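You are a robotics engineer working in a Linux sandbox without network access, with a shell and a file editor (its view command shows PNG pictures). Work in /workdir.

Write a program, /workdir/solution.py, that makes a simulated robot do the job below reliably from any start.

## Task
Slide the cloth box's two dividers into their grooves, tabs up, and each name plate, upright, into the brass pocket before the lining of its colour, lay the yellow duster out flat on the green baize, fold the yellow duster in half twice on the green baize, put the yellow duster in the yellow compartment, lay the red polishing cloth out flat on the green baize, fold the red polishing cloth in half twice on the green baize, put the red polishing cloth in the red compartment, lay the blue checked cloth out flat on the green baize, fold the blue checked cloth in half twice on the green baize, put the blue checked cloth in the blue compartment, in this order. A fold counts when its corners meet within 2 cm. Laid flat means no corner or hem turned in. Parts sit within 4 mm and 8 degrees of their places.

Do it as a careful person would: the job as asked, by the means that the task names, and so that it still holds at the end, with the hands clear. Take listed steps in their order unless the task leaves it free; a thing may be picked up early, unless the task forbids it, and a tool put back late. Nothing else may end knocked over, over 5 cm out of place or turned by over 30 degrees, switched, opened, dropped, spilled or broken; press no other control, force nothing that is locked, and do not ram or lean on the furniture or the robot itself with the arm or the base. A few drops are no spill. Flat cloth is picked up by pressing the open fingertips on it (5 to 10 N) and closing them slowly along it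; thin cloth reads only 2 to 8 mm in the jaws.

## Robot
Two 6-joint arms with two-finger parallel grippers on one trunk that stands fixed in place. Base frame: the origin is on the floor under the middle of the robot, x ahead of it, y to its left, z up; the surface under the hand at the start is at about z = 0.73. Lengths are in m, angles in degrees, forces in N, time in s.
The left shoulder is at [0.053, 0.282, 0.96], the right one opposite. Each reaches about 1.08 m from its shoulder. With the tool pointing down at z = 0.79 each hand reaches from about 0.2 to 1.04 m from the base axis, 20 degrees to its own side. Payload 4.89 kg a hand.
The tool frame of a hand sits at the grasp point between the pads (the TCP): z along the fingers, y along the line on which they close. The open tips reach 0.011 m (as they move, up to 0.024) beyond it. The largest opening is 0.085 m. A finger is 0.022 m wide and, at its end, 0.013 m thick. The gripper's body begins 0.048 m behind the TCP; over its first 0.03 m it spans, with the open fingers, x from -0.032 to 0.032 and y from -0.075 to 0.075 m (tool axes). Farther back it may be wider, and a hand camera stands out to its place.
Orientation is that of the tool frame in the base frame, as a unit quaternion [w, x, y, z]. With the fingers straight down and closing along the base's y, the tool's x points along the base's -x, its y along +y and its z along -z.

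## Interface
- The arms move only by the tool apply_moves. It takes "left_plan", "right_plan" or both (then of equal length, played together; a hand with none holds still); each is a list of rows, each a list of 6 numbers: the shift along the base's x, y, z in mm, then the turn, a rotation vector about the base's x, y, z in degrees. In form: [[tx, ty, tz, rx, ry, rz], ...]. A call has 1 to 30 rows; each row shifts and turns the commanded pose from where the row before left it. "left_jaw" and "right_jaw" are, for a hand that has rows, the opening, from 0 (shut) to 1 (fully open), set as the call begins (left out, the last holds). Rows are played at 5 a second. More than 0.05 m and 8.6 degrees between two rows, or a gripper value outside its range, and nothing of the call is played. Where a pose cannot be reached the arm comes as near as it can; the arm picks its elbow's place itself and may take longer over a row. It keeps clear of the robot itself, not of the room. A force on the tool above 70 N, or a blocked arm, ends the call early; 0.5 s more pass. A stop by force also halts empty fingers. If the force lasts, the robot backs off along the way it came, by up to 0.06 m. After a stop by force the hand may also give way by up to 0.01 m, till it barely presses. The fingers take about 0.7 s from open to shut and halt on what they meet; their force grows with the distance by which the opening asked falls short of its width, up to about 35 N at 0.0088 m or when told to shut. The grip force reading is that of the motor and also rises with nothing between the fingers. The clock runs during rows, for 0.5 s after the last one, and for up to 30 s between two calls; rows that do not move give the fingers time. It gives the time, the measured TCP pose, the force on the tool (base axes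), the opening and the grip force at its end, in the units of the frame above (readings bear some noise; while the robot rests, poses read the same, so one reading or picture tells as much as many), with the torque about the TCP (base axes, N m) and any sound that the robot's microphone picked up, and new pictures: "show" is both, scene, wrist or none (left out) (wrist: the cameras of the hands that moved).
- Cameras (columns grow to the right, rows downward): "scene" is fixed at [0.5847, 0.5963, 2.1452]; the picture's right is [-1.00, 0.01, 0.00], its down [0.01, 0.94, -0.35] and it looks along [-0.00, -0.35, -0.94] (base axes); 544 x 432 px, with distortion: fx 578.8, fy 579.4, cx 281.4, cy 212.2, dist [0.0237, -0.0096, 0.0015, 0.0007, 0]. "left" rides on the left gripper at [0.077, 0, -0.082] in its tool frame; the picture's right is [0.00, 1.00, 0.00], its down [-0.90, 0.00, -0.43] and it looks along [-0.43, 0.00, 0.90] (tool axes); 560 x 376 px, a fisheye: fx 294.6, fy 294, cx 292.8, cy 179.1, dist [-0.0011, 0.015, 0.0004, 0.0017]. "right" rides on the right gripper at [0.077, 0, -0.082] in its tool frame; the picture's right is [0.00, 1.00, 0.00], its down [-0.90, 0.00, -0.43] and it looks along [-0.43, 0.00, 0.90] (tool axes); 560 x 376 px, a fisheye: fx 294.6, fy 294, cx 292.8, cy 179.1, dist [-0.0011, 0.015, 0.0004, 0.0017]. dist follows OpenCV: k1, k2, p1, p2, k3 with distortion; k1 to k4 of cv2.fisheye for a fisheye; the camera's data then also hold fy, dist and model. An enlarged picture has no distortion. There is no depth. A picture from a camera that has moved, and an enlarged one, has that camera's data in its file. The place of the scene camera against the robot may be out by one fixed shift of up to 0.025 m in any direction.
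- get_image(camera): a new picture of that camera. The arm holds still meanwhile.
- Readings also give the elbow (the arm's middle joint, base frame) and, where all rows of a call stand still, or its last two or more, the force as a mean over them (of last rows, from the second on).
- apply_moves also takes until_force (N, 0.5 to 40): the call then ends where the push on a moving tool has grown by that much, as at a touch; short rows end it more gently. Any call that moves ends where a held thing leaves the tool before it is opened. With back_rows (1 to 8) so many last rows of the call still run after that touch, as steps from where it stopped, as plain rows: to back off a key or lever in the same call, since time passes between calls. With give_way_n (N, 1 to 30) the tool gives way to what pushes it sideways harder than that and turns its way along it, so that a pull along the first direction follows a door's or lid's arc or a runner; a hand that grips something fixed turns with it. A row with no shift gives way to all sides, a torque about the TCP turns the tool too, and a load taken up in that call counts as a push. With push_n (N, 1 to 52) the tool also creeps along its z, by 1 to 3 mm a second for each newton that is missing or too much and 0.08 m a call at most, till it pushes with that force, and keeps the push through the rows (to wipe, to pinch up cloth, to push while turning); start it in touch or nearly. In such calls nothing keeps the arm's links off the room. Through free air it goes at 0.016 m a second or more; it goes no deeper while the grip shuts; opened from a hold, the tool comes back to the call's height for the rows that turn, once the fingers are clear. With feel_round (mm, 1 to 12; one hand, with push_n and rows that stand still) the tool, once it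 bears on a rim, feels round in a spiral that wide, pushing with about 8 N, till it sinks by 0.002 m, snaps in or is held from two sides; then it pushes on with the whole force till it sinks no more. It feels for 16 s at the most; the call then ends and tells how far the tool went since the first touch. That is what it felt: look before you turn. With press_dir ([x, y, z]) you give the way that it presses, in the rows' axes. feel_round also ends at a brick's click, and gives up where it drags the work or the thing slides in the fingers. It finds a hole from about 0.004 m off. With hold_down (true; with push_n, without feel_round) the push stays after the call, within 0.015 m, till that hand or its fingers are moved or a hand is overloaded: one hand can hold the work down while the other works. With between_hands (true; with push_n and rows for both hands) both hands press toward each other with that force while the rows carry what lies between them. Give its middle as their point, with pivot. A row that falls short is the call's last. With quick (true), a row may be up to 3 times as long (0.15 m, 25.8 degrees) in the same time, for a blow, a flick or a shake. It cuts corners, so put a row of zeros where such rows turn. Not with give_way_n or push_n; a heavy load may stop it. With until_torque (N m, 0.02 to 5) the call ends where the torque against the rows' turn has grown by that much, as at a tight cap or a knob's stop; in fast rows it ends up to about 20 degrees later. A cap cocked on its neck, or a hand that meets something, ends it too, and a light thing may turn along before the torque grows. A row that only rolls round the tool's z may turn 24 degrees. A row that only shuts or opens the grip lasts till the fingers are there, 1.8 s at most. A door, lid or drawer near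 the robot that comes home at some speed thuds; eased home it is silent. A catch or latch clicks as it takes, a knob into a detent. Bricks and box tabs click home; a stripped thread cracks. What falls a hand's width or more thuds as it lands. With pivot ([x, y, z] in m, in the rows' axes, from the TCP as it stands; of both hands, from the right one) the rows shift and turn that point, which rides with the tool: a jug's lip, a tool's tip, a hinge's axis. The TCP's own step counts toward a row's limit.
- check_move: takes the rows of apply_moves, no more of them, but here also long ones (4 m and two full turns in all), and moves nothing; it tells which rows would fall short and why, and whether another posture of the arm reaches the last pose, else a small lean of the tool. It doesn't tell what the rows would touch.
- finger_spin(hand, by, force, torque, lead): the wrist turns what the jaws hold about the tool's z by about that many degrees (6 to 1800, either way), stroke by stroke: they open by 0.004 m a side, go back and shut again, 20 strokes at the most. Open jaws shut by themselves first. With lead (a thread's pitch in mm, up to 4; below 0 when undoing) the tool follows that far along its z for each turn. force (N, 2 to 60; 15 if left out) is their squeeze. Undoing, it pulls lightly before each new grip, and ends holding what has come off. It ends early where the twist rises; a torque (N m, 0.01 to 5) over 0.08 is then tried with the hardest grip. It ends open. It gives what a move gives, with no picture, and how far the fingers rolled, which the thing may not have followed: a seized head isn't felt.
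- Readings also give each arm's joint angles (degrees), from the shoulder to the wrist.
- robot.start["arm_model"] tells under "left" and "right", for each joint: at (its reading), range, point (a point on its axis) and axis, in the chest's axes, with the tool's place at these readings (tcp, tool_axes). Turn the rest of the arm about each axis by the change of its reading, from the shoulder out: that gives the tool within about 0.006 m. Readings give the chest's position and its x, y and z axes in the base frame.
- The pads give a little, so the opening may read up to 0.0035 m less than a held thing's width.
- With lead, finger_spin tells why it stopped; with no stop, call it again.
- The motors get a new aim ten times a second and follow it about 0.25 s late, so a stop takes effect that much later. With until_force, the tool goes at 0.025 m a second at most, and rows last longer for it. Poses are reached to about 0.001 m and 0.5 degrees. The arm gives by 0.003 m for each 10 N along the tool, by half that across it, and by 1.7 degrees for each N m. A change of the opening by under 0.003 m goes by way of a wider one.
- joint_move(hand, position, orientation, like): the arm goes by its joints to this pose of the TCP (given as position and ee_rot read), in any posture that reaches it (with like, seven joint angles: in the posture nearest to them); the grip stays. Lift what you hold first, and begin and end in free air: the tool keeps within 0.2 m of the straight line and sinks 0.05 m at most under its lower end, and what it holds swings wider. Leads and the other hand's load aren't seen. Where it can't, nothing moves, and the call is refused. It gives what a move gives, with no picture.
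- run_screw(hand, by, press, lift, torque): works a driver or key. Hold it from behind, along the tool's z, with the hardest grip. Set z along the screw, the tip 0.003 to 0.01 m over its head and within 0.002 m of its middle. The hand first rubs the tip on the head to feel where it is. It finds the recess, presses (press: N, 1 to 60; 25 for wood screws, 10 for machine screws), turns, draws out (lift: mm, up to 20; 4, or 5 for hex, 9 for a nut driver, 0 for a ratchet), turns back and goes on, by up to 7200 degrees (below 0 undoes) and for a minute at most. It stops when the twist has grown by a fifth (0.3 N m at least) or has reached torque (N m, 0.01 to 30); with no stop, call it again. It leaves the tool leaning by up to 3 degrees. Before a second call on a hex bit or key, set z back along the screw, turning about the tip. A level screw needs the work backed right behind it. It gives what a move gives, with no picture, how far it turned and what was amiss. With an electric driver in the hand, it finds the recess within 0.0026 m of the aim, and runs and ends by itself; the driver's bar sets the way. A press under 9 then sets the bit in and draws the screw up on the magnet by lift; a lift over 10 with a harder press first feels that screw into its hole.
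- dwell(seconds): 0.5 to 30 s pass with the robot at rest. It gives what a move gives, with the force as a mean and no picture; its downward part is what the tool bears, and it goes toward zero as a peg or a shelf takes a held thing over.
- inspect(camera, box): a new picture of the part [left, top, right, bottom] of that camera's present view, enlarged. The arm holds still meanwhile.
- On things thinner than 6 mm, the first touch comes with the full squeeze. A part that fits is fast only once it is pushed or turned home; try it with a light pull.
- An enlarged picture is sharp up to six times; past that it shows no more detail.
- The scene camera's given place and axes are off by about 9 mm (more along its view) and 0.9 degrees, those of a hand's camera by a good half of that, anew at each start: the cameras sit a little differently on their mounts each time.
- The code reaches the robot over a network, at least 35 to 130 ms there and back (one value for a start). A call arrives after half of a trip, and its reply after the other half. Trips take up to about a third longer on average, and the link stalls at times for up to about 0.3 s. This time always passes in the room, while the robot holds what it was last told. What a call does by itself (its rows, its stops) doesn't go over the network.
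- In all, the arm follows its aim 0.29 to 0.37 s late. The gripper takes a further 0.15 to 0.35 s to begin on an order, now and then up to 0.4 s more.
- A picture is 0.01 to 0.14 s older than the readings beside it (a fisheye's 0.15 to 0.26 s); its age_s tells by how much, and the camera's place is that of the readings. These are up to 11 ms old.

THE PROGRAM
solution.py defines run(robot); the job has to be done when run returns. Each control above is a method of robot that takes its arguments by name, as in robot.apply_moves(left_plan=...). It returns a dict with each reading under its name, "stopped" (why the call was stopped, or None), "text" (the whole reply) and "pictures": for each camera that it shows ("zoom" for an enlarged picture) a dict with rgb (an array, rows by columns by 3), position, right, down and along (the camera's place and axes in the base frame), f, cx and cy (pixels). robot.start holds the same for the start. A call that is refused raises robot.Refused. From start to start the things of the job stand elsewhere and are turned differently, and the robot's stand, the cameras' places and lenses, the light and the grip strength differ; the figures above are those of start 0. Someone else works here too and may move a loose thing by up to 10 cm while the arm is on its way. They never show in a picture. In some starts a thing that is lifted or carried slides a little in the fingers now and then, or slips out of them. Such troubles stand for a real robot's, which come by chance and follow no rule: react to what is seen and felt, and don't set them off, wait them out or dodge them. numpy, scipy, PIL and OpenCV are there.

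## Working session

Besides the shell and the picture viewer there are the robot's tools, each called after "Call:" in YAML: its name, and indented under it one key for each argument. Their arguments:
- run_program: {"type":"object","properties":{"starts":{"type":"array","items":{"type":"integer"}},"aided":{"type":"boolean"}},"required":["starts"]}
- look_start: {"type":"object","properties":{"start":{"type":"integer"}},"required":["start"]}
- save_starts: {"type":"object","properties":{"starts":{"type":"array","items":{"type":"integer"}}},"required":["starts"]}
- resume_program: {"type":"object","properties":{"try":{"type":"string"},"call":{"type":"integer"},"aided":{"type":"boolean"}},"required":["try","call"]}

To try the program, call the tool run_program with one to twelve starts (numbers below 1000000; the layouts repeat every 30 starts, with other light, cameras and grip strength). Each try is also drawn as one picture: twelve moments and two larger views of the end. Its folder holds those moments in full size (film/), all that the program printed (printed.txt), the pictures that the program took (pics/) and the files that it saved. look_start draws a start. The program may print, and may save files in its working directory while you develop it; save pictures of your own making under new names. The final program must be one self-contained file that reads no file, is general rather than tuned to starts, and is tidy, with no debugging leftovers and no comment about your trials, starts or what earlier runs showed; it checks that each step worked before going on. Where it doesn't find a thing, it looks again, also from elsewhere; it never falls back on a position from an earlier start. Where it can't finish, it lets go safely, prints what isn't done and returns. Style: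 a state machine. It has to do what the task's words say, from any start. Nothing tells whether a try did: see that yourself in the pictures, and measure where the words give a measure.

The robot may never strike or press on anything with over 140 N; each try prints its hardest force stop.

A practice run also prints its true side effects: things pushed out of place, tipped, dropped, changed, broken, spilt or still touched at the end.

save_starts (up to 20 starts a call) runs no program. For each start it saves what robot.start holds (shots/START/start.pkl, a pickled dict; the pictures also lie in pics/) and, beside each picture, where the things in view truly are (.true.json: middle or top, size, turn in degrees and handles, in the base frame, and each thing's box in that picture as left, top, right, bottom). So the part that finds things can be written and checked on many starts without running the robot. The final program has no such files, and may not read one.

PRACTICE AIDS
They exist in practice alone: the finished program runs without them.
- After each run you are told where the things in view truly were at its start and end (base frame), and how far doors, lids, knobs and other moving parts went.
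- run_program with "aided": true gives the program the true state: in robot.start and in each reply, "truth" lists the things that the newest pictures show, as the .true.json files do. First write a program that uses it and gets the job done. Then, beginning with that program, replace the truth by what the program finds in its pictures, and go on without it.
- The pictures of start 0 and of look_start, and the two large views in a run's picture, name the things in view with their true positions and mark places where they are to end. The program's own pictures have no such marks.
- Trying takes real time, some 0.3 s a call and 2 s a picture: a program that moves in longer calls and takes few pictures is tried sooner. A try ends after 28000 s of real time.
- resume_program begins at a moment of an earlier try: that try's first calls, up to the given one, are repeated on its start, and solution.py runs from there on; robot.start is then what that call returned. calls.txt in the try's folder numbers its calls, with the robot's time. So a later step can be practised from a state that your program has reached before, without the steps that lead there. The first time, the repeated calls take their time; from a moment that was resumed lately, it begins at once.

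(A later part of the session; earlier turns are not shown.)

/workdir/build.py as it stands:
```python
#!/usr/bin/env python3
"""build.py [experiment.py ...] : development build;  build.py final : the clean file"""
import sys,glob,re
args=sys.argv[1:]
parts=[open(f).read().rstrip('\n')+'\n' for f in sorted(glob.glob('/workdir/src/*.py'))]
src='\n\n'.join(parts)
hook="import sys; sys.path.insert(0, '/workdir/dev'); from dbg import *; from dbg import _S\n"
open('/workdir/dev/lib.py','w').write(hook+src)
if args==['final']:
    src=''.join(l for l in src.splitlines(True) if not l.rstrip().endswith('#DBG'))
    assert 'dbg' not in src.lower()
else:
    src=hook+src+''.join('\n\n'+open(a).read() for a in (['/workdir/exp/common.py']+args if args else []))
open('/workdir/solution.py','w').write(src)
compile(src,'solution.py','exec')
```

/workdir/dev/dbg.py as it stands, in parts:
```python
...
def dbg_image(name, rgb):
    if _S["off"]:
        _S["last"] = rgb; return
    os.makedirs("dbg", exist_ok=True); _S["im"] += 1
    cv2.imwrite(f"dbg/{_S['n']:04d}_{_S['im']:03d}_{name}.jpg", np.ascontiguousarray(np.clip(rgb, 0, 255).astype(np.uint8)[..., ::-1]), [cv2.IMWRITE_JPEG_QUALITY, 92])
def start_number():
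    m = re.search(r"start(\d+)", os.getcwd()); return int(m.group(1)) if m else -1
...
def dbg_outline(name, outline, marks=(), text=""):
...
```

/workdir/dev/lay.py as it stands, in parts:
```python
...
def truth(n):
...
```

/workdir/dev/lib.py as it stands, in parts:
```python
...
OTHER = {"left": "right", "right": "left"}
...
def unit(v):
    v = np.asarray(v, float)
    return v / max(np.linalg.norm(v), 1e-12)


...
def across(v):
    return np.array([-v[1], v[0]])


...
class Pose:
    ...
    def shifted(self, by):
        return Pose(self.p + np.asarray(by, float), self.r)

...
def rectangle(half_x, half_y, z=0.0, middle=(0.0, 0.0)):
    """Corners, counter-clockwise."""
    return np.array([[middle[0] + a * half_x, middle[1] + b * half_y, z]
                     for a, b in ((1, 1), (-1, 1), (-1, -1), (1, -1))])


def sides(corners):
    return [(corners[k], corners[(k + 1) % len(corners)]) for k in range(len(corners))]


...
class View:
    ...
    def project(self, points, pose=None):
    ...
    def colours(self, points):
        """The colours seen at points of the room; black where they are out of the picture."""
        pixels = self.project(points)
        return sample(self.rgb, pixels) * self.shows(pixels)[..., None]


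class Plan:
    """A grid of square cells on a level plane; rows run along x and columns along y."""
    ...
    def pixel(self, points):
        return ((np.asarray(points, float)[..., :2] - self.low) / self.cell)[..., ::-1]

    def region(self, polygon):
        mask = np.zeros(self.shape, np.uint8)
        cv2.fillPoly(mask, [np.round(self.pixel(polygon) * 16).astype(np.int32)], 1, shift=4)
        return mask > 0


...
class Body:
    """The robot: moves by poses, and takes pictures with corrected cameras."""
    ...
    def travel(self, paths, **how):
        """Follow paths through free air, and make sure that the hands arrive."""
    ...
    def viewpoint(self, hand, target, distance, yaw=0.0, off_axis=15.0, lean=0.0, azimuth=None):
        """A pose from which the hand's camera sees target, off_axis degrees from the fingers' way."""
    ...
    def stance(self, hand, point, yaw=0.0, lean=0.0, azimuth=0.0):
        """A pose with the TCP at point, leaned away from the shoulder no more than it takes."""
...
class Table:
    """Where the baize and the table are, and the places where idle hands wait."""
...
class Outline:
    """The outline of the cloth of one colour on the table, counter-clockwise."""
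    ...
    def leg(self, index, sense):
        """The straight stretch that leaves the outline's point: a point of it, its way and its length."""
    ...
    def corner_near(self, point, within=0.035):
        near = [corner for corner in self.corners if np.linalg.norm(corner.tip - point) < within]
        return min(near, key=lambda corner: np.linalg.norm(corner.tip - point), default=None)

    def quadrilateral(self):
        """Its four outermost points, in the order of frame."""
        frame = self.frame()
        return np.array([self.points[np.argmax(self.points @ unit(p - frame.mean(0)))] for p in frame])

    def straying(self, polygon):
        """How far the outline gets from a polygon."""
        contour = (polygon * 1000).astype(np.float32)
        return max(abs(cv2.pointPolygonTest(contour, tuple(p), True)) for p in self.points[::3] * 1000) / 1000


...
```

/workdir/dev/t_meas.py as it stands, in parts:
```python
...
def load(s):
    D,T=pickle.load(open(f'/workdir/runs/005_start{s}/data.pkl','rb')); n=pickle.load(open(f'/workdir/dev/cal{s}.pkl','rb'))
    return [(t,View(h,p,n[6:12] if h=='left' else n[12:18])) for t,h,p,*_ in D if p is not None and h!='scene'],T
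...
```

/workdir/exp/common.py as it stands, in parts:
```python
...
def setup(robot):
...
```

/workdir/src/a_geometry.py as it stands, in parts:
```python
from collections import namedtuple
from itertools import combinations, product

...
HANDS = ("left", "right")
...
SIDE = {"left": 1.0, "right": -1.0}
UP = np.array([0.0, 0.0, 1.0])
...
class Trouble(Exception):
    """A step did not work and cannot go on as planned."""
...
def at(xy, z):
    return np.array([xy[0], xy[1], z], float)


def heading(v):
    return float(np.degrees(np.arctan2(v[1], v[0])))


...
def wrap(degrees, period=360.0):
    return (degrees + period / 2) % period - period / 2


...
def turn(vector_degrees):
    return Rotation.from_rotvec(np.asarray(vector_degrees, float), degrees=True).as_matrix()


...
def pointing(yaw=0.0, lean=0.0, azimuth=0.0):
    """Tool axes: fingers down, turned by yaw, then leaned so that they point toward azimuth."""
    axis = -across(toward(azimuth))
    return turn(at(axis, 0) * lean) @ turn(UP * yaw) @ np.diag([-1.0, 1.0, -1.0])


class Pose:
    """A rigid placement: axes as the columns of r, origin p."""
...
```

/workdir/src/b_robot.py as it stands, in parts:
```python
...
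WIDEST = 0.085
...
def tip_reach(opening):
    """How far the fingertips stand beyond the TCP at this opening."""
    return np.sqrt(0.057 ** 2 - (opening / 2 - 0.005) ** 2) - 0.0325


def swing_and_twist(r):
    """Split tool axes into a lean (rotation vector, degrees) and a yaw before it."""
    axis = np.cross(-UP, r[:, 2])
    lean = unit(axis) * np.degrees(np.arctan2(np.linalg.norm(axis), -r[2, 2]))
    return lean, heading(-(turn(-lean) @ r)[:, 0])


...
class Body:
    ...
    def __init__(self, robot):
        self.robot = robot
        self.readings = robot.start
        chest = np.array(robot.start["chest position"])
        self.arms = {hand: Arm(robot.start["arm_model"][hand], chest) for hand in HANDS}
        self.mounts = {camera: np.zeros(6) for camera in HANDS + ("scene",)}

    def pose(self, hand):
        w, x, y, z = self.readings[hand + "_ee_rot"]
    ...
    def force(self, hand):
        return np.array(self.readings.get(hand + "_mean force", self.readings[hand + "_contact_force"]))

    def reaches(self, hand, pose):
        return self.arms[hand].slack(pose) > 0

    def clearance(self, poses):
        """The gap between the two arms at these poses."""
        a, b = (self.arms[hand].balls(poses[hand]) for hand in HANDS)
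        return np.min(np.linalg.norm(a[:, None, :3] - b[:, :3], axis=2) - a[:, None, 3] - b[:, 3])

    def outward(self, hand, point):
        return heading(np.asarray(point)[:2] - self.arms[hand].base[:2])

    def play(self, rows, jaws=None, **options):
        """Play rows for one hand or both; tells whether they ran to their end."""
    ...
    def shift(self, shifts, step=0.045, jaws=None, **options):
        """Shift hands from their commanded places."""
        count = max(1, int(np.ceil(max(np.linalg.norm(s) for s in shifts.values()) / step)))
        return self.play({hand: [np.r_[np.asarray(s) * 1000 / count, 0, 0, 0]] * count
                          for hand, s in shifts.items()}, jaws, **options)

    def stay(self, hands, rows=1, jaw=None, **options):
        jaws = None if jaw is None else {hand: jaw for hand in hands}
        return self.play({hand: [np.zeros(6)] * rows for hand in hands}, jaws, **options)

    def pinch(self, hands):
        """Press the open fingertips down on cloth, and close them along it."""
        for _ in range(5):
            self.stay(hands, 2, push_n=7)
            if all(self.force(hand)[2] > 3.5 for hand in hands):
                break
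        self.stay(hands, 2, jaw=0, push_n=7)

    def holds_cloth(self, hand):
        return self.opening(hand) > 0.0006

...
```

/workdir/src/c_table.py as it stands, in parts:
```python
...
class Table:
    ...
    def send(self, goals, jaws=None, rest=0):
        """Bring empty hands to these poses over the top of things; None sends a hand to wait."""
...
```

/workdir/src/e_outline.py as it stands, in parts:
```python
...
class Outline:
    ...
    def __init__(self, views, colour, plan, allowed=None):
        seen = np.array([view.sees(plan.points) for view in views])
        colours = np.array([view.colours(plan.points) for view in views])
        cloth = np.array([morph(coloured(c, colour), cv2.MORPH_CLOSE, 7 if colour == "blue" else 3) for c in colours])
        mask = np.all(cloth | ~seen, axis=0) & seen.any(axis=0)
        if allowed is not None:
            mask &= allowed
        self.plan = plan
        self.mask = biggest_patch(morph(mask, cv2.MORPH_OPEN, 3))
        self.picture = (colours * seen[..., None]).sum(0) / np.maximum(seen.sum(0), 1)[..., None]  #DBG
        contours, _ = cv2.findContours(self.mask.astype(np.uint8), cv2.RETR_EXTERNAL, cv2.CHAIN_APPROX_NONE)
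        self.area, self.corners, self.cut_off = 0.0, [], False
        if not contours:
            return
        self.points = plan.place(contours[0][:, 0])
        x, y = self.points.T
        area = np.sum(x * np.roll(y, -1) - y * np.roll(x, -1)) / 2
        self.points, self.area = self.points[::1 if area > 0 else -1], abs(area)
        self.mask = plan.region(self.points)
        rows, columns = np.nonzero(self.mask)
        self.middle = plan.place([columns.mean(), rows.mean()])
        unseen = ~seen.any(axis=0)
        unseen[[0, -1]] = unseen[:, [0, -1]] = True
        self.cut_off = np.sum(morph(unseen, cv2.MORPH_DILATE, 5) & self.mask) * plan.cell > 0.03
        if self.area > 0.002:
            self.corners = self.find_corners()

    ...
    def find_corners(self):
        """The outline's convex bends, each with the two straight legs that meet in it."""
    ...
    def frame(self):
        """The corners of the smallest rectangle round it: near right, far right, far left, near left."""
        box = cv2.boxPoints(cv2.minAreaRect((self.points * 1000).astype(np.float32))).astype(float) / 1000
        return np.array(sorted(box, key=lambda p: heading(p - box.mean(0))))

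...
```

```bash
cd /workdir; python3 - <<'EOF'
import re
s=open('src/b_robot.py').read()
s=s.replace('''def swing_and_twist(r):''','''def hand_points(opening):
    """Points on the outside of the fingers, the gripper's body and the camera, in the tool's frame."""
    tip, half = tip_reach(opening), opening / 2
    profile = np.array([[half, tip], [half + 0.013, tip], [half + 0.015, tip - 0.033],
                        [half + 0.036, tip - 0.052], [0.066 + 0.1 * opening, -0.075]])
    line = np.vstack([np.linspace(a, b, n, endpoint=False) for a, b, n in zip(profile, profile[1:], (2, 4, 3, 6))])
    fingers = [(x * (1 + 12 * (tip - z)), side * y, z) for x in (-0.011, 0, 0.011) for side in (-1, 1) for y, z in line]
    palm = product((-0.036, 0, 0.036), (-0.024, -0.008, 0.008, 0.024), (-0.049,))
    camera = product((0.055, 0.07, 0.085, 0.104), (-0.024, -0.008, 0.008, 0.024), (-0.07,))
    return np.array([*fingers, *palm, *camera])


def tips_at(point, r, opening):
    """The pose that has the middle of the fingertips over point, and their lowest edge at its height."""
    lowest = 0.011 * abs(r[2, 0]) + (opening / 2 + 0.013) * abs(r[2, 1])
    return Pose(np.asarray(point) - tip_reach(opening) * r[:, 2] + lowest * UP, r)


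def swing_and_twist(r):''')
s=s.replace('''        self.mounts = {camera: np.zeros(6) for camera in HANDS + ("scene",)}
''','''        self.mounts = {camera: np.zeros(6) for camera in HANDS + ("scene",)}
        self.obstacles = {}
''')
s=s.replace('''    def outward(self, hand, point):''','''    def room(self, pose, opening, without=()):
        """The gap between a hand at this pose and the nearest obstacle; these are lists of (pose, half size)."""
        points, gap = pose(hand_points(opening)), np.inf
        for name, blocks in self.obstacles.items():
            for place, half in blocks if name not in without else ():
                out = np.abs((points - place.p) @ place.r) - half
                gap = min(gap, np.min(np.linalg.norm(np.maximum(out, 0), axis=1) + np.minimum(out.max(axis=1), 0)))
        return gap

    def outward(self, hand, point):''')
a=s.index('    def pinch(self, hands):'); b=s.index('    def holds_cloth')
s=s[:a]+'''    def pinch(self, drifts, opening):
        """Press the open fingertips down on cloth, and close them along it while each hand drifts by so much."""
        hands = list(drifts)
        for _ in range(6):
            if all(self.force(hand)[2] > 3 for hand in hands):
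                break
            self.stay(hands, 2, push_n=7)
        steps = 3 if any(np.any(drift) for drift in drifts.values()) else 1
        for left in reversed(range(steps)):
            rows = {hand: [np.r_[drift * 1000 / steps, 0, 0, 0, 0], np.zeros(6)] for hand, drift in drifts.items()}
            self.play(rows, {hand: opening * left / steps for hand in hands}, push_n=7)

'''+s[b:]
open('src/b_robot.py','w').write(s)
EOF
cat > src/f_pair.py <<'EOF'
# ---------------------------------------------------------------- both hands on a cloth

LEANS = sorted(product(range(-30, 50, 10), repeat=2), key=lambda leans: leans[0] ** 2 + leans[1] ** 2)
LOOSE = 0.012


class Stand(namedtuple("Stand", "x y height angle span tilt", defaults=[0.0])):
    """A place of the two hands side by side, their fingers closing across the line between them.

    x, y is the middle between the fingertips, height their height over the table, angle the
    heading from the right to the left, and tilt how far the fingers point to the pair's front.
    """

    @staticmethod
    def on(left, right, height=0.0):
        return Stand(*(left + right)[:2] / 2, height, 90 + wrap(heading(left - right) - 90),
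                     np.linalg.norm((left - right)[:2]))

    @property
    def middle(self):
        return np.array([self.x, self.y])

    @property
    def front(self):
        return toward(self.angle - 90)

    def point(self, hand):
        return self.middle + toward(self.angle) * SIDE[hand] * self.span / 2

    def moved(self, by=(0.0, 0.0), **changes):
        return self._replace(x=self.x + by[0], y=self.y + by[1], **changes)

    def toward(self, other, share):
        return Stand(*(np.array(self) + share * (np.array(other) - self)))


class Pair:
    """The two hands working together on the table."""

    def __init__(self, body, table):
        self.body, self.table = body, table
        self.leans = (0, 0)

    def present(self):
        left, right = (self.body.pose(hand)([0, 0, tip_reach(0)]) for hand in HANDS)
        return Stand.on(left, right, (left[2] + right[2]) / 2 - self.table.level)

    def hand_at(self, hand, stand, lean, opening):
        """A hand's pose at a stand, leaning so far outward; off the table it tilts as need be."""
        inward = stand.angle - (180 if hand == "left" else 0)
        point = at(stand.point(hand), self.table.level + stand.height)
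        for more in (0,) if stand.height < 0.002 else (0, 12, -12, 24, -24, 36, -36):
            r = turn(at(-toward(stand.angle), 0) * (stand.tilt + more)) @ pointing(inward, lean, inward)
            pose = tips_at(point, r, opening)
            if self.body.reaches(hand, pose) and (stand.height > 0.1 or self.body.room(pose, opening) > 0.004):
                return pose
        return None

    def plan(self, stands, openings, leans=None):
        """The least leans with which both hands can take these stands, and their poses there; or None."""
        known = {}

        def path(hand, lean):
            if (hand, lean) not in known:
                poses = list(takewhile(bool, (self.hand_at(hand, s, lean, w) for s, w in zip(stands, openings))))
                known[hand, lean] = poses if len(poses) == len(stands) else None
            return known[hand, lean]

        for left, right in ([leans] if leans else []) + LEANS:
            if path("left", left) and path("right", right):
                paths = {"left": path("left", left), "right": path("right", right)}
                if all(self.body.clearance(dict(zip(HANDS, poses))) > 0.003 for poses in zip(*paths.values())):
                    return (left, right), paths
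        return None

    def route(self, stands, opening=0.0, start=None, leans=None):
        """The leans and paths that take the hands from start through these stands, or None."""
        marks = []
        for last, stand in zip([start or self.present(), *stands], stands):
            count = int(abs(stand.angle - last.angle) // 30) + 1
            marks += [last.toward(stand, (k + 1) / count) for k in range(count)]
        planned = self.plan(marks, [opening] * len(marks), leans)
        if planned:
            return planned
        paths = {hand: [] for hand in HANDS}
        for mark in marks:
            planned = self.plan([mark], [opening], leans if mark.height < 0.07 else None)
            if planned is None:
                return None
            for hand in HANDS:
                paths[hand] += planned[1][hand]
        return planned[0], paths

    def move(self, stands, opening=0.0, brisk=False, **how):
        """Go through stands, keeping the present leans where that can be done."""
        route = self.route(stands, opening, leans=self.leans)
        if route is None:
            raise Trouble("the two hands cannot go that way together")
        self.leans, paths = route
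        (self.body.hurry if brisk else self.body.travel)(paths, **how)

    def lookout(self):
        return Stand(*self.table.middle, 0.27, 90, 0.19)

    def to_lookout(self):
        """Bring the empty hands over the baize, each camera over its half."""
        here, there = self.present(), self.lookout()
        wide = {hand: WIDEST for hand in HANDS}
        self.leans = None
        if here.span < 0.4 and self.route([here.moved(height=max(here.height, 0.11)), there]):
            self.move([here.moved(height=max(here.height, 0.11)), there], brisk=True, jaws=wide, rest=2)
        else:
            self.table.send({hand: path[0] for hand, path in self.plan([there], [0])[1].items()}, jaws=wide, rest=2)

    def pinch(self, stand, drift, opening):
        """Pinch so that the fingers shut at a stand, having drifted there; tells whether both hold cloth."""
        first = stand.moved(-drift)
        self.move([first.moved(height=0.09)], opening, brisk=True, jaws={hand: opening for hand in HANDS})
        self.move([first.moved(height=0.02), first.moved(height=0.0005)], opening, step=0.025)
        self.body.pinch({hand: drift for hand in HANDS}, opening)
        return self.holding()

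    def holding(self):
        return all(self.body.holds_cloth(hand) for hand in HANDS)

    def stretch(self):
        """Draw the hands apart until the cloth is taut; gives the span at which it is barely so."""
        if self.body.shift({hand: [0, 0.1 * SIDE[hand], 0] for hand in HANDS}, step=0.005, until_force=2):
            raise Trouble("the cloth did not come taut between the hands")
        return self.present().span - 0.006

    def let_go(self, stand, sweep):
        """Ease the fingers open, and sweep the one behind over the hem to lay it down."""
        self.body.stay(HANDS, 1, jaw=LOOSE)
        self.move([stand.moved(sweep), stand.moved(sweep, height=0.04)], LOOSE, step=0.013)
EOF
sed -i 's/from itertools import combinations, product/from itertools import combinations, product, takewhile/' src/a_geometry.py
python3 - <<'EOF'
s=open('/workdir/src/e_outline.py').read()
s=s.replace('''        self.area, self.corners, self.cut_off = 0.0, [], False
        if not contours:
            return
''','''        if not contours:
            raise Trouble(f"nothing {colour} was seen where it was looked for")
''').replace('''        if self.area > 0.002:
            self.corners = self.find_corners()''','''        self.corners = self.find_corners() if self.area > 0.002 else []''')
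open('/workdir/src/e_outline.py','w').write(s)
EOF
sed -n '/def find_near_edge/,$p' src/c_table.py | head -3; ls dev/cal
```

```text
    def find_near_edge(self, views):
        def edges(n):
            return [(at((n[0], self.middle[1] + 0.17), self.level), at((n[0], self.middle[1] - 0.17), self.level),
0.pkl
1.pkl
19.pkl
2.pkl
26.pkl
3.pkl
4.pkl
```

```bash
cd /workdir; cat > src/g_cloth.py <<'EOF'
# ---------------------------------------------------------------- a cloth

SIDE_LENGTH = 0.27
BITE = 0.022
END_INSET = 0.016
HEM_OPENING = 0.033
PINCH = 0.044

Hold = namedtuple("Hold", "kind a b inward")


def squareness(corner):
    """How much a bend of the outline looks like one of the cloth's own corners, from 0 to 1."""
    shortest = min(length for _, length in corner.legs)
    return float(np.exp(-((corner.angle - 90) / 16) ** 2 - (corner.blunt / 0.012) ** 2) * min(1, shortest / 0.05))


def on_hem(kind, a, b, inward):
    """The hold of a hem by its two ends."""
    way = unit(b - a)
    inward = across(way) * np.sign(across(way) @ inward)
    return Hold(kind, a + END_INSET * way + BITE * inward, b - END_INSET * way + BITE * inward, inward)


def holds(outline, rng):
    """Ways to take hold of a cloth that is not yet flat, the most promising first."""
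    found = []
    for p, q in combinations(outline.corners, 2):
        way, length = unit(q.tip - p.tip), np.linalg.norm(q.tip - p.tip)
        (u, _), (p_in, _) = sorted(p.legs, key=lambda leg: -leg[0] @ way)
        (v, _), (q_in, _) = sorted(q.legs, key=lambda leg: leg[0] @ way)
        straight = min(u @ way, -v @ way) > np.cos(np.radians(18)) and p_in @ q_in > 0
        score = min(squareness(p), squareness(q)) * np.exp(-((length - SIDE_LENGTH + 0.003) / 0.018) ** 2)
        if straight and score > 0.12:
            hold = on_hem("hem", p.tip, q.tip, p_in + q_in)
            found.append((3 + score + 0.3 * hold.inward[0], hold))
    for corner in outline.corners:
        score = squareness(corner) * (1 + 3 * np.linalg.norm(corner.tip - outline.middle)) / 1.5
        (u, run), (v, _) = sorted(corner.legs, key=lambda leg: -leg[1])
        if score < 0.25:
            continue
        if run > 0.12:
            hold = on_hem("leg", corner.tip, corner.tip + u * min(run, 0.24), v)
            found.append((1 + score * rng.uniform(0.7, 1.3), hold))
        if run > 0.07:
            near = corner.tip + u * min(run - 0.02, 0.09) + v * 0.012
            far = outline.points[np.argmax(np.linalg.norm(outline.points - near, axis=1))]
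            hold = Hold("skew", near, far + 0.018 * unit(outline.middle - far), None)
            found.append((1 + score * rng.uniform(0.7, 1.3), hold))
    for angle in rng.uniform(0, 180, 6):
        reach = outline.points @ toward(angle)
        a, b = (p + 0.018 * unit(outline.middle - p) for p in outline.points[[np.argmin(reach), np.argmax(reach)]])
        found.append((np.linalg.norm(a - b), Hold("span", a, b, None)))
    return [hold for _, hold in sorted(found, key=lambda entry: -entry[0])]


class Cloth:
    """One cloth, and the moves that lay it out and fold it."""

    def __init__(self, colour, body, table):
        self.colour, self.body, self.table = colour, body, table
        self.pair = Pair(body, table)
        self.rng = np.random.default_rng(0)

    def outline(self, views, low, high, height=0.002):
        plan = Plan(low, high, self.table.level + height, 0.001)
        return Outline(views, self.colour, plan, self.table.free(plan, views))

    def look(self):
        """The cloth's outline on the baize, from both hands."""
        self.pair.to_lookout()
        middle = self.table.middle
        return self.outline([self.body.look(hand) for hand in HANDS], middle - (0.2, 0.25), middle + (0.2, 0.25))

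    def ends(self, outline):
        """Places to pinch a heap at, as (point, way into it); those farthest from its middle tend to come first."""
        picks = {int(np.argmax(outline.points @ toward(angle))) for angle in range(0, 360, 20)}
        ends = sorted(outline.points[list(picks)],
                      key=lambda p: -np.linalg.norm(p - outline.middle) * self.rng.uniform(0.85, 1.15))
        return [(p + 0.022 * unit(outline.middle - p), unit(outline.middle - p)) for p in ends] + [
            (outline.middle, toward(angle)) for angle in (0, 90)]

    def catch(self, outline):
        """Pinch a heap by an end with one hand; gives the hand."""
        body, table = self.body, self.table
        for point, inward in self.ends(outline):
            hand = "left" if point[1] > 0.5 * table.middle[1] else "right"
            out = body.outward(hand, point)
            for yaw in sorted((heading(inward) + 90, heading(inward) - 90), key=lambda a: abs(wrap(a - out))):
                r = body.stance(hand, at(point, table.level + 0.02), yaw).r
                if abs(r[2, 1]) < 0.1 and body.room(tips_at(at(point, table.level), r, PINCH), PINCH) > 0.005:
                    break
            else:
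                continue
            dbg_outline("heap", outline, [point])  #DBG
            table.send({OTHER[hand]: None})
            table.send({hand: tips_at(at(point, table.level + 0.1), r, PINCH)}, jaws={hand: PINCH})
            body.travel({hand: [tips_at(at(point, table.level + 0.018), r, PINCH)]}, step=0.03)
            body.shift({hand: -0.025 * UP}, step=0.005, until_force=4)
            body.pinch({hand: np.zeros(2)}, PINCH)
            body.shift({hand: 0.06 * UP})
            if not body.holds_cloth(hand):
                raise Trouble("the heap was not caught")
            return hand
        raise Trouble("there is no room to take hold of the heap")

    def trail(self, hand):
        """Let the cloth hang from one hand, and trail it across the baize."""
        body, table, side = self.body, self.table, SIDE[hand]
        here = body.pose(hand)
        marks = [table.at(-0.02, 0.19 * side, 0.39), table.at(-0.02, 0.17 * side, 0.3),
                 table.at(-0.02, -0.08 * side, 0.07), table.at(-0.02, -0.15 * side, 0.04)]
        path = [body.stance(hand, at(here.p, table.level + 0.39), body.arms[hand].yaw(here))]
        body.travel({hand: path + [body.stance(hand, mark) for mark in marks]})
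        body.stay([hand], 1, jaw=0.02)
        body.shift({hand: [0, -0.03 * side, 0]})
        body.shift({hand: 0.08 * UP})

    def hanging(self, stand):
        slack = max(stand.span - 0.02, 0.09)
        return [stand.moved(height=0.06, span=slack), stand.moved(height=0.2, span=slack),
                Stand(self.table.middle[0] - 0.11, self.table.middle[1], 0.29, 90, slack)]

    @staticmethod
    def approach(hold):
        """How the hands drift as they close on a hold, and how wide they open for it."""
        return (np.zeros(2), PINCH) if hold.inward is None else (hold.inward * HEM_OPENING / 2, HEM_OPENING)

    def arrange(self, hold):
        """The stand at which the hands can take a hold and lift the cloth by it, or None."""
        pair, (drift, opening) = self.pair, self.approach(hold)
        for stand in sorted((Stand.on(hold.a, hold.b), Stand.on(hold.b, hold.a)), key=lambda s: abs(s.angle - 90)):
            planned = abs(stand.angle - 90) < 125 and pair.plan([stand.moved(-drift), stand], [opening, 0])
            if planned and pair.route([stand.moved(height=0.09), *self.hanging(stand)], start=pair.lookout()):
                pair.leans = planned[0]
                return stand
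        return None

    def lay(self, hold, stand):
        """Pinch at a stand, let the cloth hang taut between the hands, and trail it down on the baize."""
        pair, (x, y) = self.pair, self.table.middle
        if not pair.pinch(stand, *self.approach(hold)):
            self.body.stay(HANDS, 1, jaw=0.03)
            raise Trouble("the cloth was not caught by both hands")
        *lift, hang = self.hanging(stand)
        pair.move(lift, step=0.05)
        pair.leans = None
        pair.move([hang], step=0.05)
        span = pair.stretch()
        dbg("taut", stand.span, span)  #DBG
        sweep = np.array([BITE + LOOSE / 2, 0])
        end = Stand(x + (0.125 if hold.kind == "hem" else 0.11) - BITE, y, 0.004, 90, span)
        while not pair.plan([end.moved(sweep)], [LOOSE], pair.leans) and end.x > x:
            end = end.moved((-0.004, 0))
        back = self.table.near - 0.02 if hold.kind == "hem" else x - 0.155
        pair.move([end._replace(x=back, height=0.28), end._replace(x=back, height=0.235),
                   end.moved((-0.065, 0), height=0.04), end], step=0.04)
        pair.let_go(end, sweep)

    def fold(self, carried, kept, height, drag, tilt, spy):
        """Carry two corners over onto the two opposite ones."""
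        pair = self.pair
        way = unit(kept.mean(0) - carried.mean(0))
        hold = on_hem("hem", *carried, way)
        drift, opening = self.approach(hold)
        half = SIDE_LENGTH / 2 - BITE
        sweep = way * (BITE + LOOSE / 2)

        def landing(corners, stand):
            goal = on_hem("hem", *corners, -way)
            end = min(Stand.on(goal.a, goal.b, height), Stand.on(goal.b, goal.a, height),
                      key=lambda s: abs(s.angle - stand.angle))
            return end._replace(span=stand.span, tilt=-tilt * np.sign(end.front @ way))

        def rising(stand):
            top = stand.moved(way * (half - drag), height=half - 0.004)
            if drag:
                return [stand.moved(height=0.075 + drag), top]
            return [stand.moved(way * 0.3 * half, height=0.5 * half), top]

        def sinking(end):
            return [end.moved(-way * back * half, height=height + up * half, tilt=end.tilt * (1 - back))
                    for back, up in ((0.5, 0.62), (0.17, 0.2), (0, 0))]

        options = []
        for stand in (Stand.on(hold.a, hold.b), Stand.on(hold.b, hold.a)):
            end = landing(kept - drag * way, stand)
            stands = [stand.moved(-drift), stand, *rising(stand), *sinking(end), end.moved(sweep)]
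            planned = abs(stand.angle - 90) < 125 and pair.plan(stands, [opening] + [0] * 6 + [LOOSE])
            if planned:
                options.append((np.abs(planned[0]).sum() + abs(stand.angle - 90) / 10, planned[0], stand))
        if not options:
            raise Trouble("the fold is out of the hands' reach")
        _, pair.leans, stand = min(options)
        dbg("fold stand", np.array(stand), pair.leans)  #DBG
        if not pair.pinch(stand, drift, opening):
            self.body.stay(HANDS, 1, jaw=0.03)
            raise Trouble("the hem was not caught by both hands")
        spy("shut")
        pair.move(rising(stand), step=0.03, rest=1)
        spy("top")
        kept = kept - drag * way
        below = self.outline([self.body.look(hand) for hand in HANDS], kept.min(0) - 0.07, kept.max(0) + 0.07)
        corners = [below.corner_near(point) for point in kept]
        dbg_outline("under", below, kept)  #DBG
        dbg("kept moved", [c and c.tip - k for c, k in zip(corners, kept)])  #DBG
        kept = np.array([corner.tip if corner else point for corner, point in zip(corners, kept)])
        end = landing(kept, stand)
        pair.move(sinking(end), step=0.025)
        spy("land")
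        self.body.stay(HANDS, 1, jaw=LOOSE)
        spy("open")
        pair.move([end.moved(sweep / 2)], LOOSE, step=0.013)
        spy("half")
        pair.move([end.moved(sweep)], LOOSE, step=0.013)
        spy("swept")
        pair.move([end.moved(sweep, height=0.04)], LOOSE, step=0.013)
        return kept
EOF
cat >> src/c_table.py <<'EOF'

    def free(self, plan, views):
        """The cells of a plan that no obstacle stands on."""
        mask = np.ones(plan.shape, bool)
        for blocks in self.body.obstacles.values():
            for place, half in blocks:
                mask &= ~plan.region(place(rectangle(*half[:2] + 0.002)))
        return mask
EOF
cat > exp/cl.py <<'EOF'
def truth_of(colour):
    for t in _S.get('truth') or []:
        if t['name'].startswith(colour) and ('cloth' in t['name'] or 'duster' in t['name']): return {k:v for k,v in t.items() if k not in ('name','box')}
def true_obstacles(body,table):
    from lay import truth
    T=truth(start_number()%30); c=np.array(T['yellow compartment']['top']); box=Pose.flat(c[0],c[1],table.level,T['cloth box']['yaw'])
    B=lambda P,x,y,hx,hy,h:(P*Pose([x,y,0]),np.array([hx,hy,h]))
    O=body.obstacles
    O['box']=[B(box,0,0,0.269,0.0955,0.05)]+[B(box,x,-0.1,0.0435,0.0095,0.026) for x in (-0.176,0,0.176)]+[B(box,x,-0.0965,0.035,0.008,0.07) for x in (-0.176,0,0.176)]
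    for k in ('slotted block','plate block'):
        if k in T:
            t=T[k]; O[k]=[B(Pose.flat(*t['centre'][:2],table.level,t['yaw']),0,0,t['size'][0]/2,t['size'][1]/2,0.07)]
    return box,T
def find(cloth):
    body,table,colour=cloth.body,cloth.table,cloth.colour
    h='right' if colour=='blue' else 'left'
    c=table.at(*{'yellow':(-0.04,0.36),'red':(0.23,0.36),'blue':(0,-0.28)}[colour]); views=[]
    for k,d in enumerate((0.07,-0.07)):
        table.send({OTHER[h]:None,h:body.viewpoint(h,c,0.36,0,14).shifted([0,d,0])},rest=2,jaws={h:WIDEST}); views.append(body.look(h))
    plan=Plan(c[:2]-0.18,c[:2]+0.18,table.level+0.008,0.001)
    ok=table.free(plan,views)
    if colour=='yellow': ok&=plan.points[...,0]<table.middle[0]+0.13
    return Outline(views,colour,plan,ok)
def state(o,colour,name):
    q=o.quadrilateral(); sd=np.array([np.linalg.norm(a-b) for a,b in sides(q)]); cs=[o.corner_near(p,0.02) for p in q]
    dbg(name,colour,'area',round(o.area,4),'sides',sd,'stray',round(o.straying(q),4),[c and (round(c.angle),round(c.blunt*1000)) for c in cs],truth_of(colour))
    return q,sd,cs
def flat(o,colour):
    q,sd,cs=state(o,colour,'state')
    return sd.min()>0.255 and o.straying(q)<0.011 and o.area>0.07
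def closeups(cloth,pts,name):
    body,table=cloth.body,cloth.table
    body.shift({h:0.03*UP for h in HANDS}); ims=[]
    for h in HANDS:
        v=body.look(h)
        p=min(pts,key=lambda p:np.linalg.norm(p-body.pose(h).p[:2])); c=v.project(at(p,table.level+0.004))
        z=body.look(h,[max(c[0]-75,0),max(c[1]-75,0),min(c[0]+75,559),min(c[1]+75,375)])
        plan=Plan(p-0.04,p+0.04,table.level+0.004,0.0004); im=np.ascontiguousarray(z.colours(plan.points))
        cv2.circle(im,tuple(int(x) for x in plan.pixel(p)),2,(255,0,255),-1); ims.append(im[::-1,::-1])
    dbg_image(name,np.vstack(ims))
def own2(body,name):
    ims=[body.look(h,[293-75,179-15,293+75,179+105]).rgb for h in HANDS]
    dbg_image(name,np.vstack([cv2.resize(i,(250,200),interpolation=cv2.INTER_AREA) for i in ims]))
def recover(cloth):
    body,table,pair=cloth.body,cloth.table,cloth.pair
    held=[h for h in HANDS if 0.0006<body.opening(h)<0.009]
    high=pair.present().height>0.05
    if len(held)==1 and high:
        h=held[0]; table.send({OTHER[h]:None}); cloth.trail(h)
    elif held and high:
        pair.move([Stand(*table.middle,0.04,90,0.2)]); body.stay(HANDS,1,jaw=0.04)
    else:
        body.stay(HANDS,1,jaw=0.03); body.shift({h:0.08*UP for h in HANDS})
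def flatten(cloth,tries=9):
    colour=cloth.colour
    for n in range(4):
        try: cloth.trail(cloth.catch(find(cloth))); break
        except Trouble as e: dbg('trouble',e)
    for n in range(tries):
        o=cloth.look()
        if flat(o,colour):
            dbg_outline(colour,o,[],'flat'); dbg('FLAT after',n); return o
        stand=None
        if o.area>0.021:
            for hold in holds(o,cloth.rng):
                stand=cloth.arrange(hold)
                if stand is not None: break
        try:
            if stand is None:
                dbg('hold one'); cloth.trail(cloth.catch(o))
            else:
                dbg_outline(colour,o,[hold.a,hold.b],hold.kind); dbg('hold',hold.kind,np.array(stand))
                cloth.lay(hold,stand)
        except Trouble as e:
            dbg('trouble',e); recover(cloth)
    raise Trouble('not flat')
def clear_away(cloth):
    """put the cloth out of the way (experiments only)"""
    body,table=cloth.body,cloth.table
    h=cloth.catch(cloth.look()); c=np.array([t['top'] for t in body.robot.start['truth'] if t['name']==cloth.colour+' compartment'][0])
    body.travel({h:[body.stance(h,at(body.pose(h).p,table.level+0.33),body.arms[h].yaw(body.pose(h))),body.stance(h,at(c,table.level+0.33)),body.stance(h,at(c,table.level+0.08))]})
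    body.stay([h],1,jaw=0.04); body.shift({h:0.08*UP})
EOF
cat > exp/e11.py <<'EOF'
def run(robot):
    body,table=setup(robot); true_obstacles(body,table); S=start_number()
    for k,colour in enumerate((('yellow','red'),('red','blue'),('blue','yellow'))[S%3]):
      try:
        cloth=Cloth(colour,body,table); cloth.rng=np.random.default_rng(S*3+k)
        q=flatten(cloth).quadrilateral(); t={'yellow':0.0022,'red':0.0014,'blue':0.0014}[colour]
        tilt=(0,30)[(S//3+k)%2]; dbg('VARIANT',colour,tilt)
        a,b=(q[[3,2]],q[[0,1]]) if table.middle[1]<0.1 else (q[[0,1]],q[[3,2]])
        kept=cloth.fold(a,b,2*t+0.002,0.0,tilt,lambda n:own2(body,f'a{tilt}{n}')); closeups(cloth,kept,'c1')
        o=cloth.look(); q,_,_=state(o,colour,'fold1'); dbg_outline('fold1',o,kept)
        kept=cloth.fold(q[[0,3]],q[[1,2]],4*t+0.003,0.055,tilt,lambda n:own2(body,f'b{tilt}{n}')); closeups(cloth,kept,'c2')
        o=cloth.look(); q,_,_=state(o,colour,'fold2'); dbg_outline('fold2',o,kept)
      except Trouble as e:
        dbg('FAILED',e); recover(cloth)
      if k==0: clear_away(cloth)
EOF
cat > dev/fake.py <<'EOF'
"""offline reach test of the cloth plans on all layouts"""
import sys; sys.path.insert(0,'/workdir/dev')
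import lib as L; from lib import *; from dbg import _S; _S['off']=True
import pickle; from lay import truth
def make(n):
    class R: start=pickle.load(open(f'/workdir/shots/{n}/start.pkl','rb'))
    body=Body(R); table=Table(body); T=truth(n); table.middle=np.array(T['green baize']['top'][:2]); table.level=0.73; table.near=table.middle[0]-0.1675
    return body,table,T
EOF
cat > dev/t_fold.py <<'EOF'
from fake import *
import time
g={}; g.update(vars(L)); exec(open('/workdir/exp/cl.py').read(),g)
class Stop(Exception): pass
for n in range(30):
    body,table,T=make(n); g['start_number']=lambda:n; g['true_obstacles'](body,table); c=Cloth('red',body,table); pair=c.pair
    def stop(stand,*a): raise Stop(f"{stand.angle:4.0f}{pair.leans}")
    pair.pinch=stop; x,y=table.middle; t0=time.time()
    sweep=np.array([BITE+LOOSE/2,0]); end=Stand(x+0.125-BITE,y,0.004,90,0.24)
    while not pair.plan([end.moved(sweep)],[LOOSE]) and end.x>x: end=end.moved((-0.004,0))
    far=end.x+BITE; out=f'{n:2d} {table.middle} hem {far-x:.3f} '
    q=np.array([[far-0.27,y-0.135],[far,y-0.135],[far,y+0.135],[far-0.27,y+0.135]])
    for tilt in (0,30):
      for nm,(a,b),(lo,hi) in (('LR',(q[[3,2]],q[[0,1]]),(-0.135,0)),('RL',(q[[0,1]],q[[3,2]]),(0,0.135))):
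        s=np.array([[far-0.27,y+lo],[far,y+lo],[far,y+hi],[far-0.27,y+hi]])
        out+='| '+nm
        for aa,bb,d in ((a,b,0),(s[[0,3]],s[[1,2]],0.055)):
            try: c.fold(aa,bb,0.005,d,tilt,None)
            except (Stop,Trouble) as e: out+=f'{str(e) if isinstance(e,Stop) else "   --":14s}'
    print(out,round(time.time()-t0,1))
EOF
python3 build.py exp/cl.py exp/e11.py; cd dev; python3 t_fold.py
```

```text
 0 [0.618 0.04 ] hem 0.125 | LR 180(0, 0)      90(10, 10)  | RL   0(0, 0)      90(10, 10)  | LR 180(0, 0)      90(10, 10)  | RL   0(0, 0)      90(10, 10)   0.6
 1 [ 0.618 -0.11 ] hem 0.125 | LR   0(0, 0)      90(10, 10)  | RL   0(-10, 10)   90(10, 10)  | LR 180(0, 0)      90(10, 10)  | RL   0(-10, 10)   90(10, 10)   0.9
 2 [ 0.568 -0.06 ] hem 0.125 | LR   0(0, 0)      90(10, 10)  | RL   0(0, 0)      90(10, 10)  | LR   0(0, 0)      90(10, 10)  | RL   0(0, 0)      90(10, 10)   1.0
 3 [0.467 0.34 ] hem 0.125 | LR   0(0, 20)     90(-10, 30) | RL 180(0, -10)    90(20, 0)   | LR   0(0, 20)     90(-10, 30) | RL   --           90(20, 0)    0.7
 4 [0.517 0.09 ] hem 0.125 | LR 180(0, 0)      90(10, 10)  | RL   0(0, 0)      90(10, 10)  | LR 180(0, 0)      90(10, 10)  | RL   0(0, 0)      90(10, 10)   0.5
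 5 [0.518 0.09 ] hem 0.125 | LR 180(0, 0)      90(10, 10)  | RL   0(0, 0)      90(10, 10)  | LR 180(0, 0)      90(10, 10)  | RL   0(0, 0)      90(10, 10)   0.5
 6 [ 0.518 -0.06 ] hem 0.125 | LR   0(0, 0)      90(10, 10)  | RL   0(0, 0)      90(10, 10)  | LR   0(0, 0)      90(10, 10)  | RL   0(0, 0)      90(10, 10)   0.6
 7 [0.667 0.04 ] hem 0.105 | LR 180(0, 0)      90(10, 10)  | RL   0(0, 0)      90(10, 10)  | LR 180(0, 0)      90(10, 10)  | RL 180(0, 0)      90(10, 10)   1.2
 8 [0.518 0.09 ] hem 0.125 | LR 180(0, 0)      90(10, 10)  | RL   0(0, 0)      90(10, 10)  | LR 180(0, 0)      90(10, 10)  | RL   0(0, 0)      90(10, 10)   0.6
 9 [0.567 0.04 ] hem 0.125 | LR 180(0, 0)      90(10, 10)  | RL   0(0, 0)      90(10, 10)  | LR 180(0, 0)      90(10, 10)  | RL   0(0, 0)      90(10, 10)   0.6
10 [0.518 0.09 ] hem 0.125 | LR 180(0, 0)      90(10, 10)  | RL   0(0, 0)      90(10, 10)  | LR 180(0, 0)      90(10, 10)  | RL   0(0, 0)      90(10, 10)   0.7
11 [ 0.467 -0.06 ] hem 0.125 | LR   0(0, 0)      90(10, 10)  | RL   0(0, 0)      90(10, 10)  | LR   0(0, 0)      90(10, 10)  | RL   0(0, 0)      90(10, 10)   0.9
12 [ 0.518 -0.06 ] hem 0.125 | LR   0(0, 0)      90(10, 10)  | RL   0(0, 0)      90(10, 10)  | LR   0(0, 0)      90(10, 10)  | RL   0(0, 0)      90(10, 10)   1.0
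13 [ 0.618 -0.01 ] hem 0.125 | LR   0(0, 0)      90(10, 10)  | RL   0(0, 0)      90(10, 10)  | LR   0(0, 0)      90(10, 10)  | RL 180(0, 0)      90(10, 10)   0.8
14 [ 0.568 -0.16 ] hem 0.125 | LR   0(0, 0)      90(10, 10)  | RL   0(-10, 0)    90(10, 10)  | LR 180(0, 0)      90(10, 10)  | RL   0(-10, 10)   90(10, 10)   0.9
15 [ 0.518 -0.01 ] hem 0.125 | LR   0(0, 0)      90(10, 10)  | RL   0(0, 0)      90(10, 10)  | LR   0(0, 0)      90(10, 10)  | RL 180(0, 0)      90(10, 10)   0.9
16 [ 0.618 -0.01 ] hem 0.105 | LR   0(0, 0)      90(10, 10)  | RL   0(0, 0)      90(10, 10)  | LR   0(0, 0)      90(10, 10)  | RL 180(0, 0)      90(10, 10)   1.1
17 [ 0.618 -0.11 ] hem 0.125 | LR   0(0, 0)      90(10, 10)  | RL   0(-10, 10)   90(10, 10)  | LR 180(0, 0)      90(10, 10)  | RL   0(-10, 10)   90(10, 10)   0.7
18 [ 0.617 -0.01 ] hem 0.125 | LR   0(0, 0)      90(10, 10)  | RL   0(0, 0)      90(10, 10)  | LR   0(0, 0)      90(10, 10)  | RL 180(0, 0)      90(10, 10)   0.6
19 [ 0.668 -0.06 ] hem 0.125 | LR   0(0, 0)      90(10, 10)  | RL   0(-10, 10)   90(10, 10)  | LR   0(-10, 10)   90(10, 10)  | RL   0(-10, 10)   90(10, 10)   0.7
20 [ 0.618 -0.01 ] hem 0.125 | LR   0(0, 0)      90(10, 10)  | RL   0(0, 0)      90(10, 10)  | LR   0(0, 0)      90(10, 10)  | RL 180(0, 0)      90(10, 10)   0.5
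21 [0.618 0.04 ] hem 0.125 | LR 180(0, 0)      90(10, 10)  | RL   0(0, 0)      90(10, 10)  | LR 180(0, 0)      90(10, 10)  | RL 180(0, 0)      90(10, 10)   0.5
22 [ 0.518 -0.06 ] hem 0.125 | LR   0(0, 0)      90(10, 10)  | RL   0(0, 0)      90(10, 10)  | LR   0(0, 0)      90(10, 10)  | RL   0(0, 0)      90(10, 10)   0.7
23 [ 0.518 -0.06 ] hem 0.125 | LR   0(0, 0)      90(10, 10)  | RL   0(0, 0)      90(10, 10)  | LR   0(0, 0)      90(10, 10)  | RL   0(0, 0)      90(10, 10)   0.9
24 [ 0.568 -0.01 ] hem 0.125 | LR   0(0, 0)      90(10, 10)  | RL   0(0, 0)      90(10, 10)  | LR   0(0, 0)      90(10, 10)  | RL 180(0, 0)      90(10, 10)   0.6
25 [0.517 0.04 ] hem 0.125 | LR 180(0, 0)      90(10, 10)  | RL   0(0, 0)      90(10, 10)  | LR 180(0, 0)      90(10, 10)  | RL 180(0, 0)      90(10, 10)   0.6
26 [ 0.568 -0.26 ] hem 0.125 | LR   0(-10, 0)    90(10, 10)  | RL   --           90(10, 10)  | LR 180(10, 0)     90(10, 10)  | RL   --           90(10, 10)   0.7
27 [ 0.618 -0.01 ] hem 0.125 | LR   0(0, 0)      90(10, 10)  | RL   0(0, 0)      90(10, 10)  | LR   0(0, 0)      90(10, 10)  | RL 180(0, 0)      90(10, 10)   0.5
28 [ 0.517 -0.01 ] hem 0.093 | LR   0(0, 0)      90(10, 10)  | RL   0(0, 0)      90(10, 10)  | LR   0(0, 0)      90(10, 10)  | RL 180(0, 0)      90(10, 10)   1.1
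29 [ 0.517 -0.01 ] hem 0.125 | LR   0(0, 0)      90(10, 10)  | RL   0(0, 0)      90(10, 10)  | LR   0(0, 0)      90(10, 10)  | RL 180(0, 0)      90(10, 10)   0.5
```

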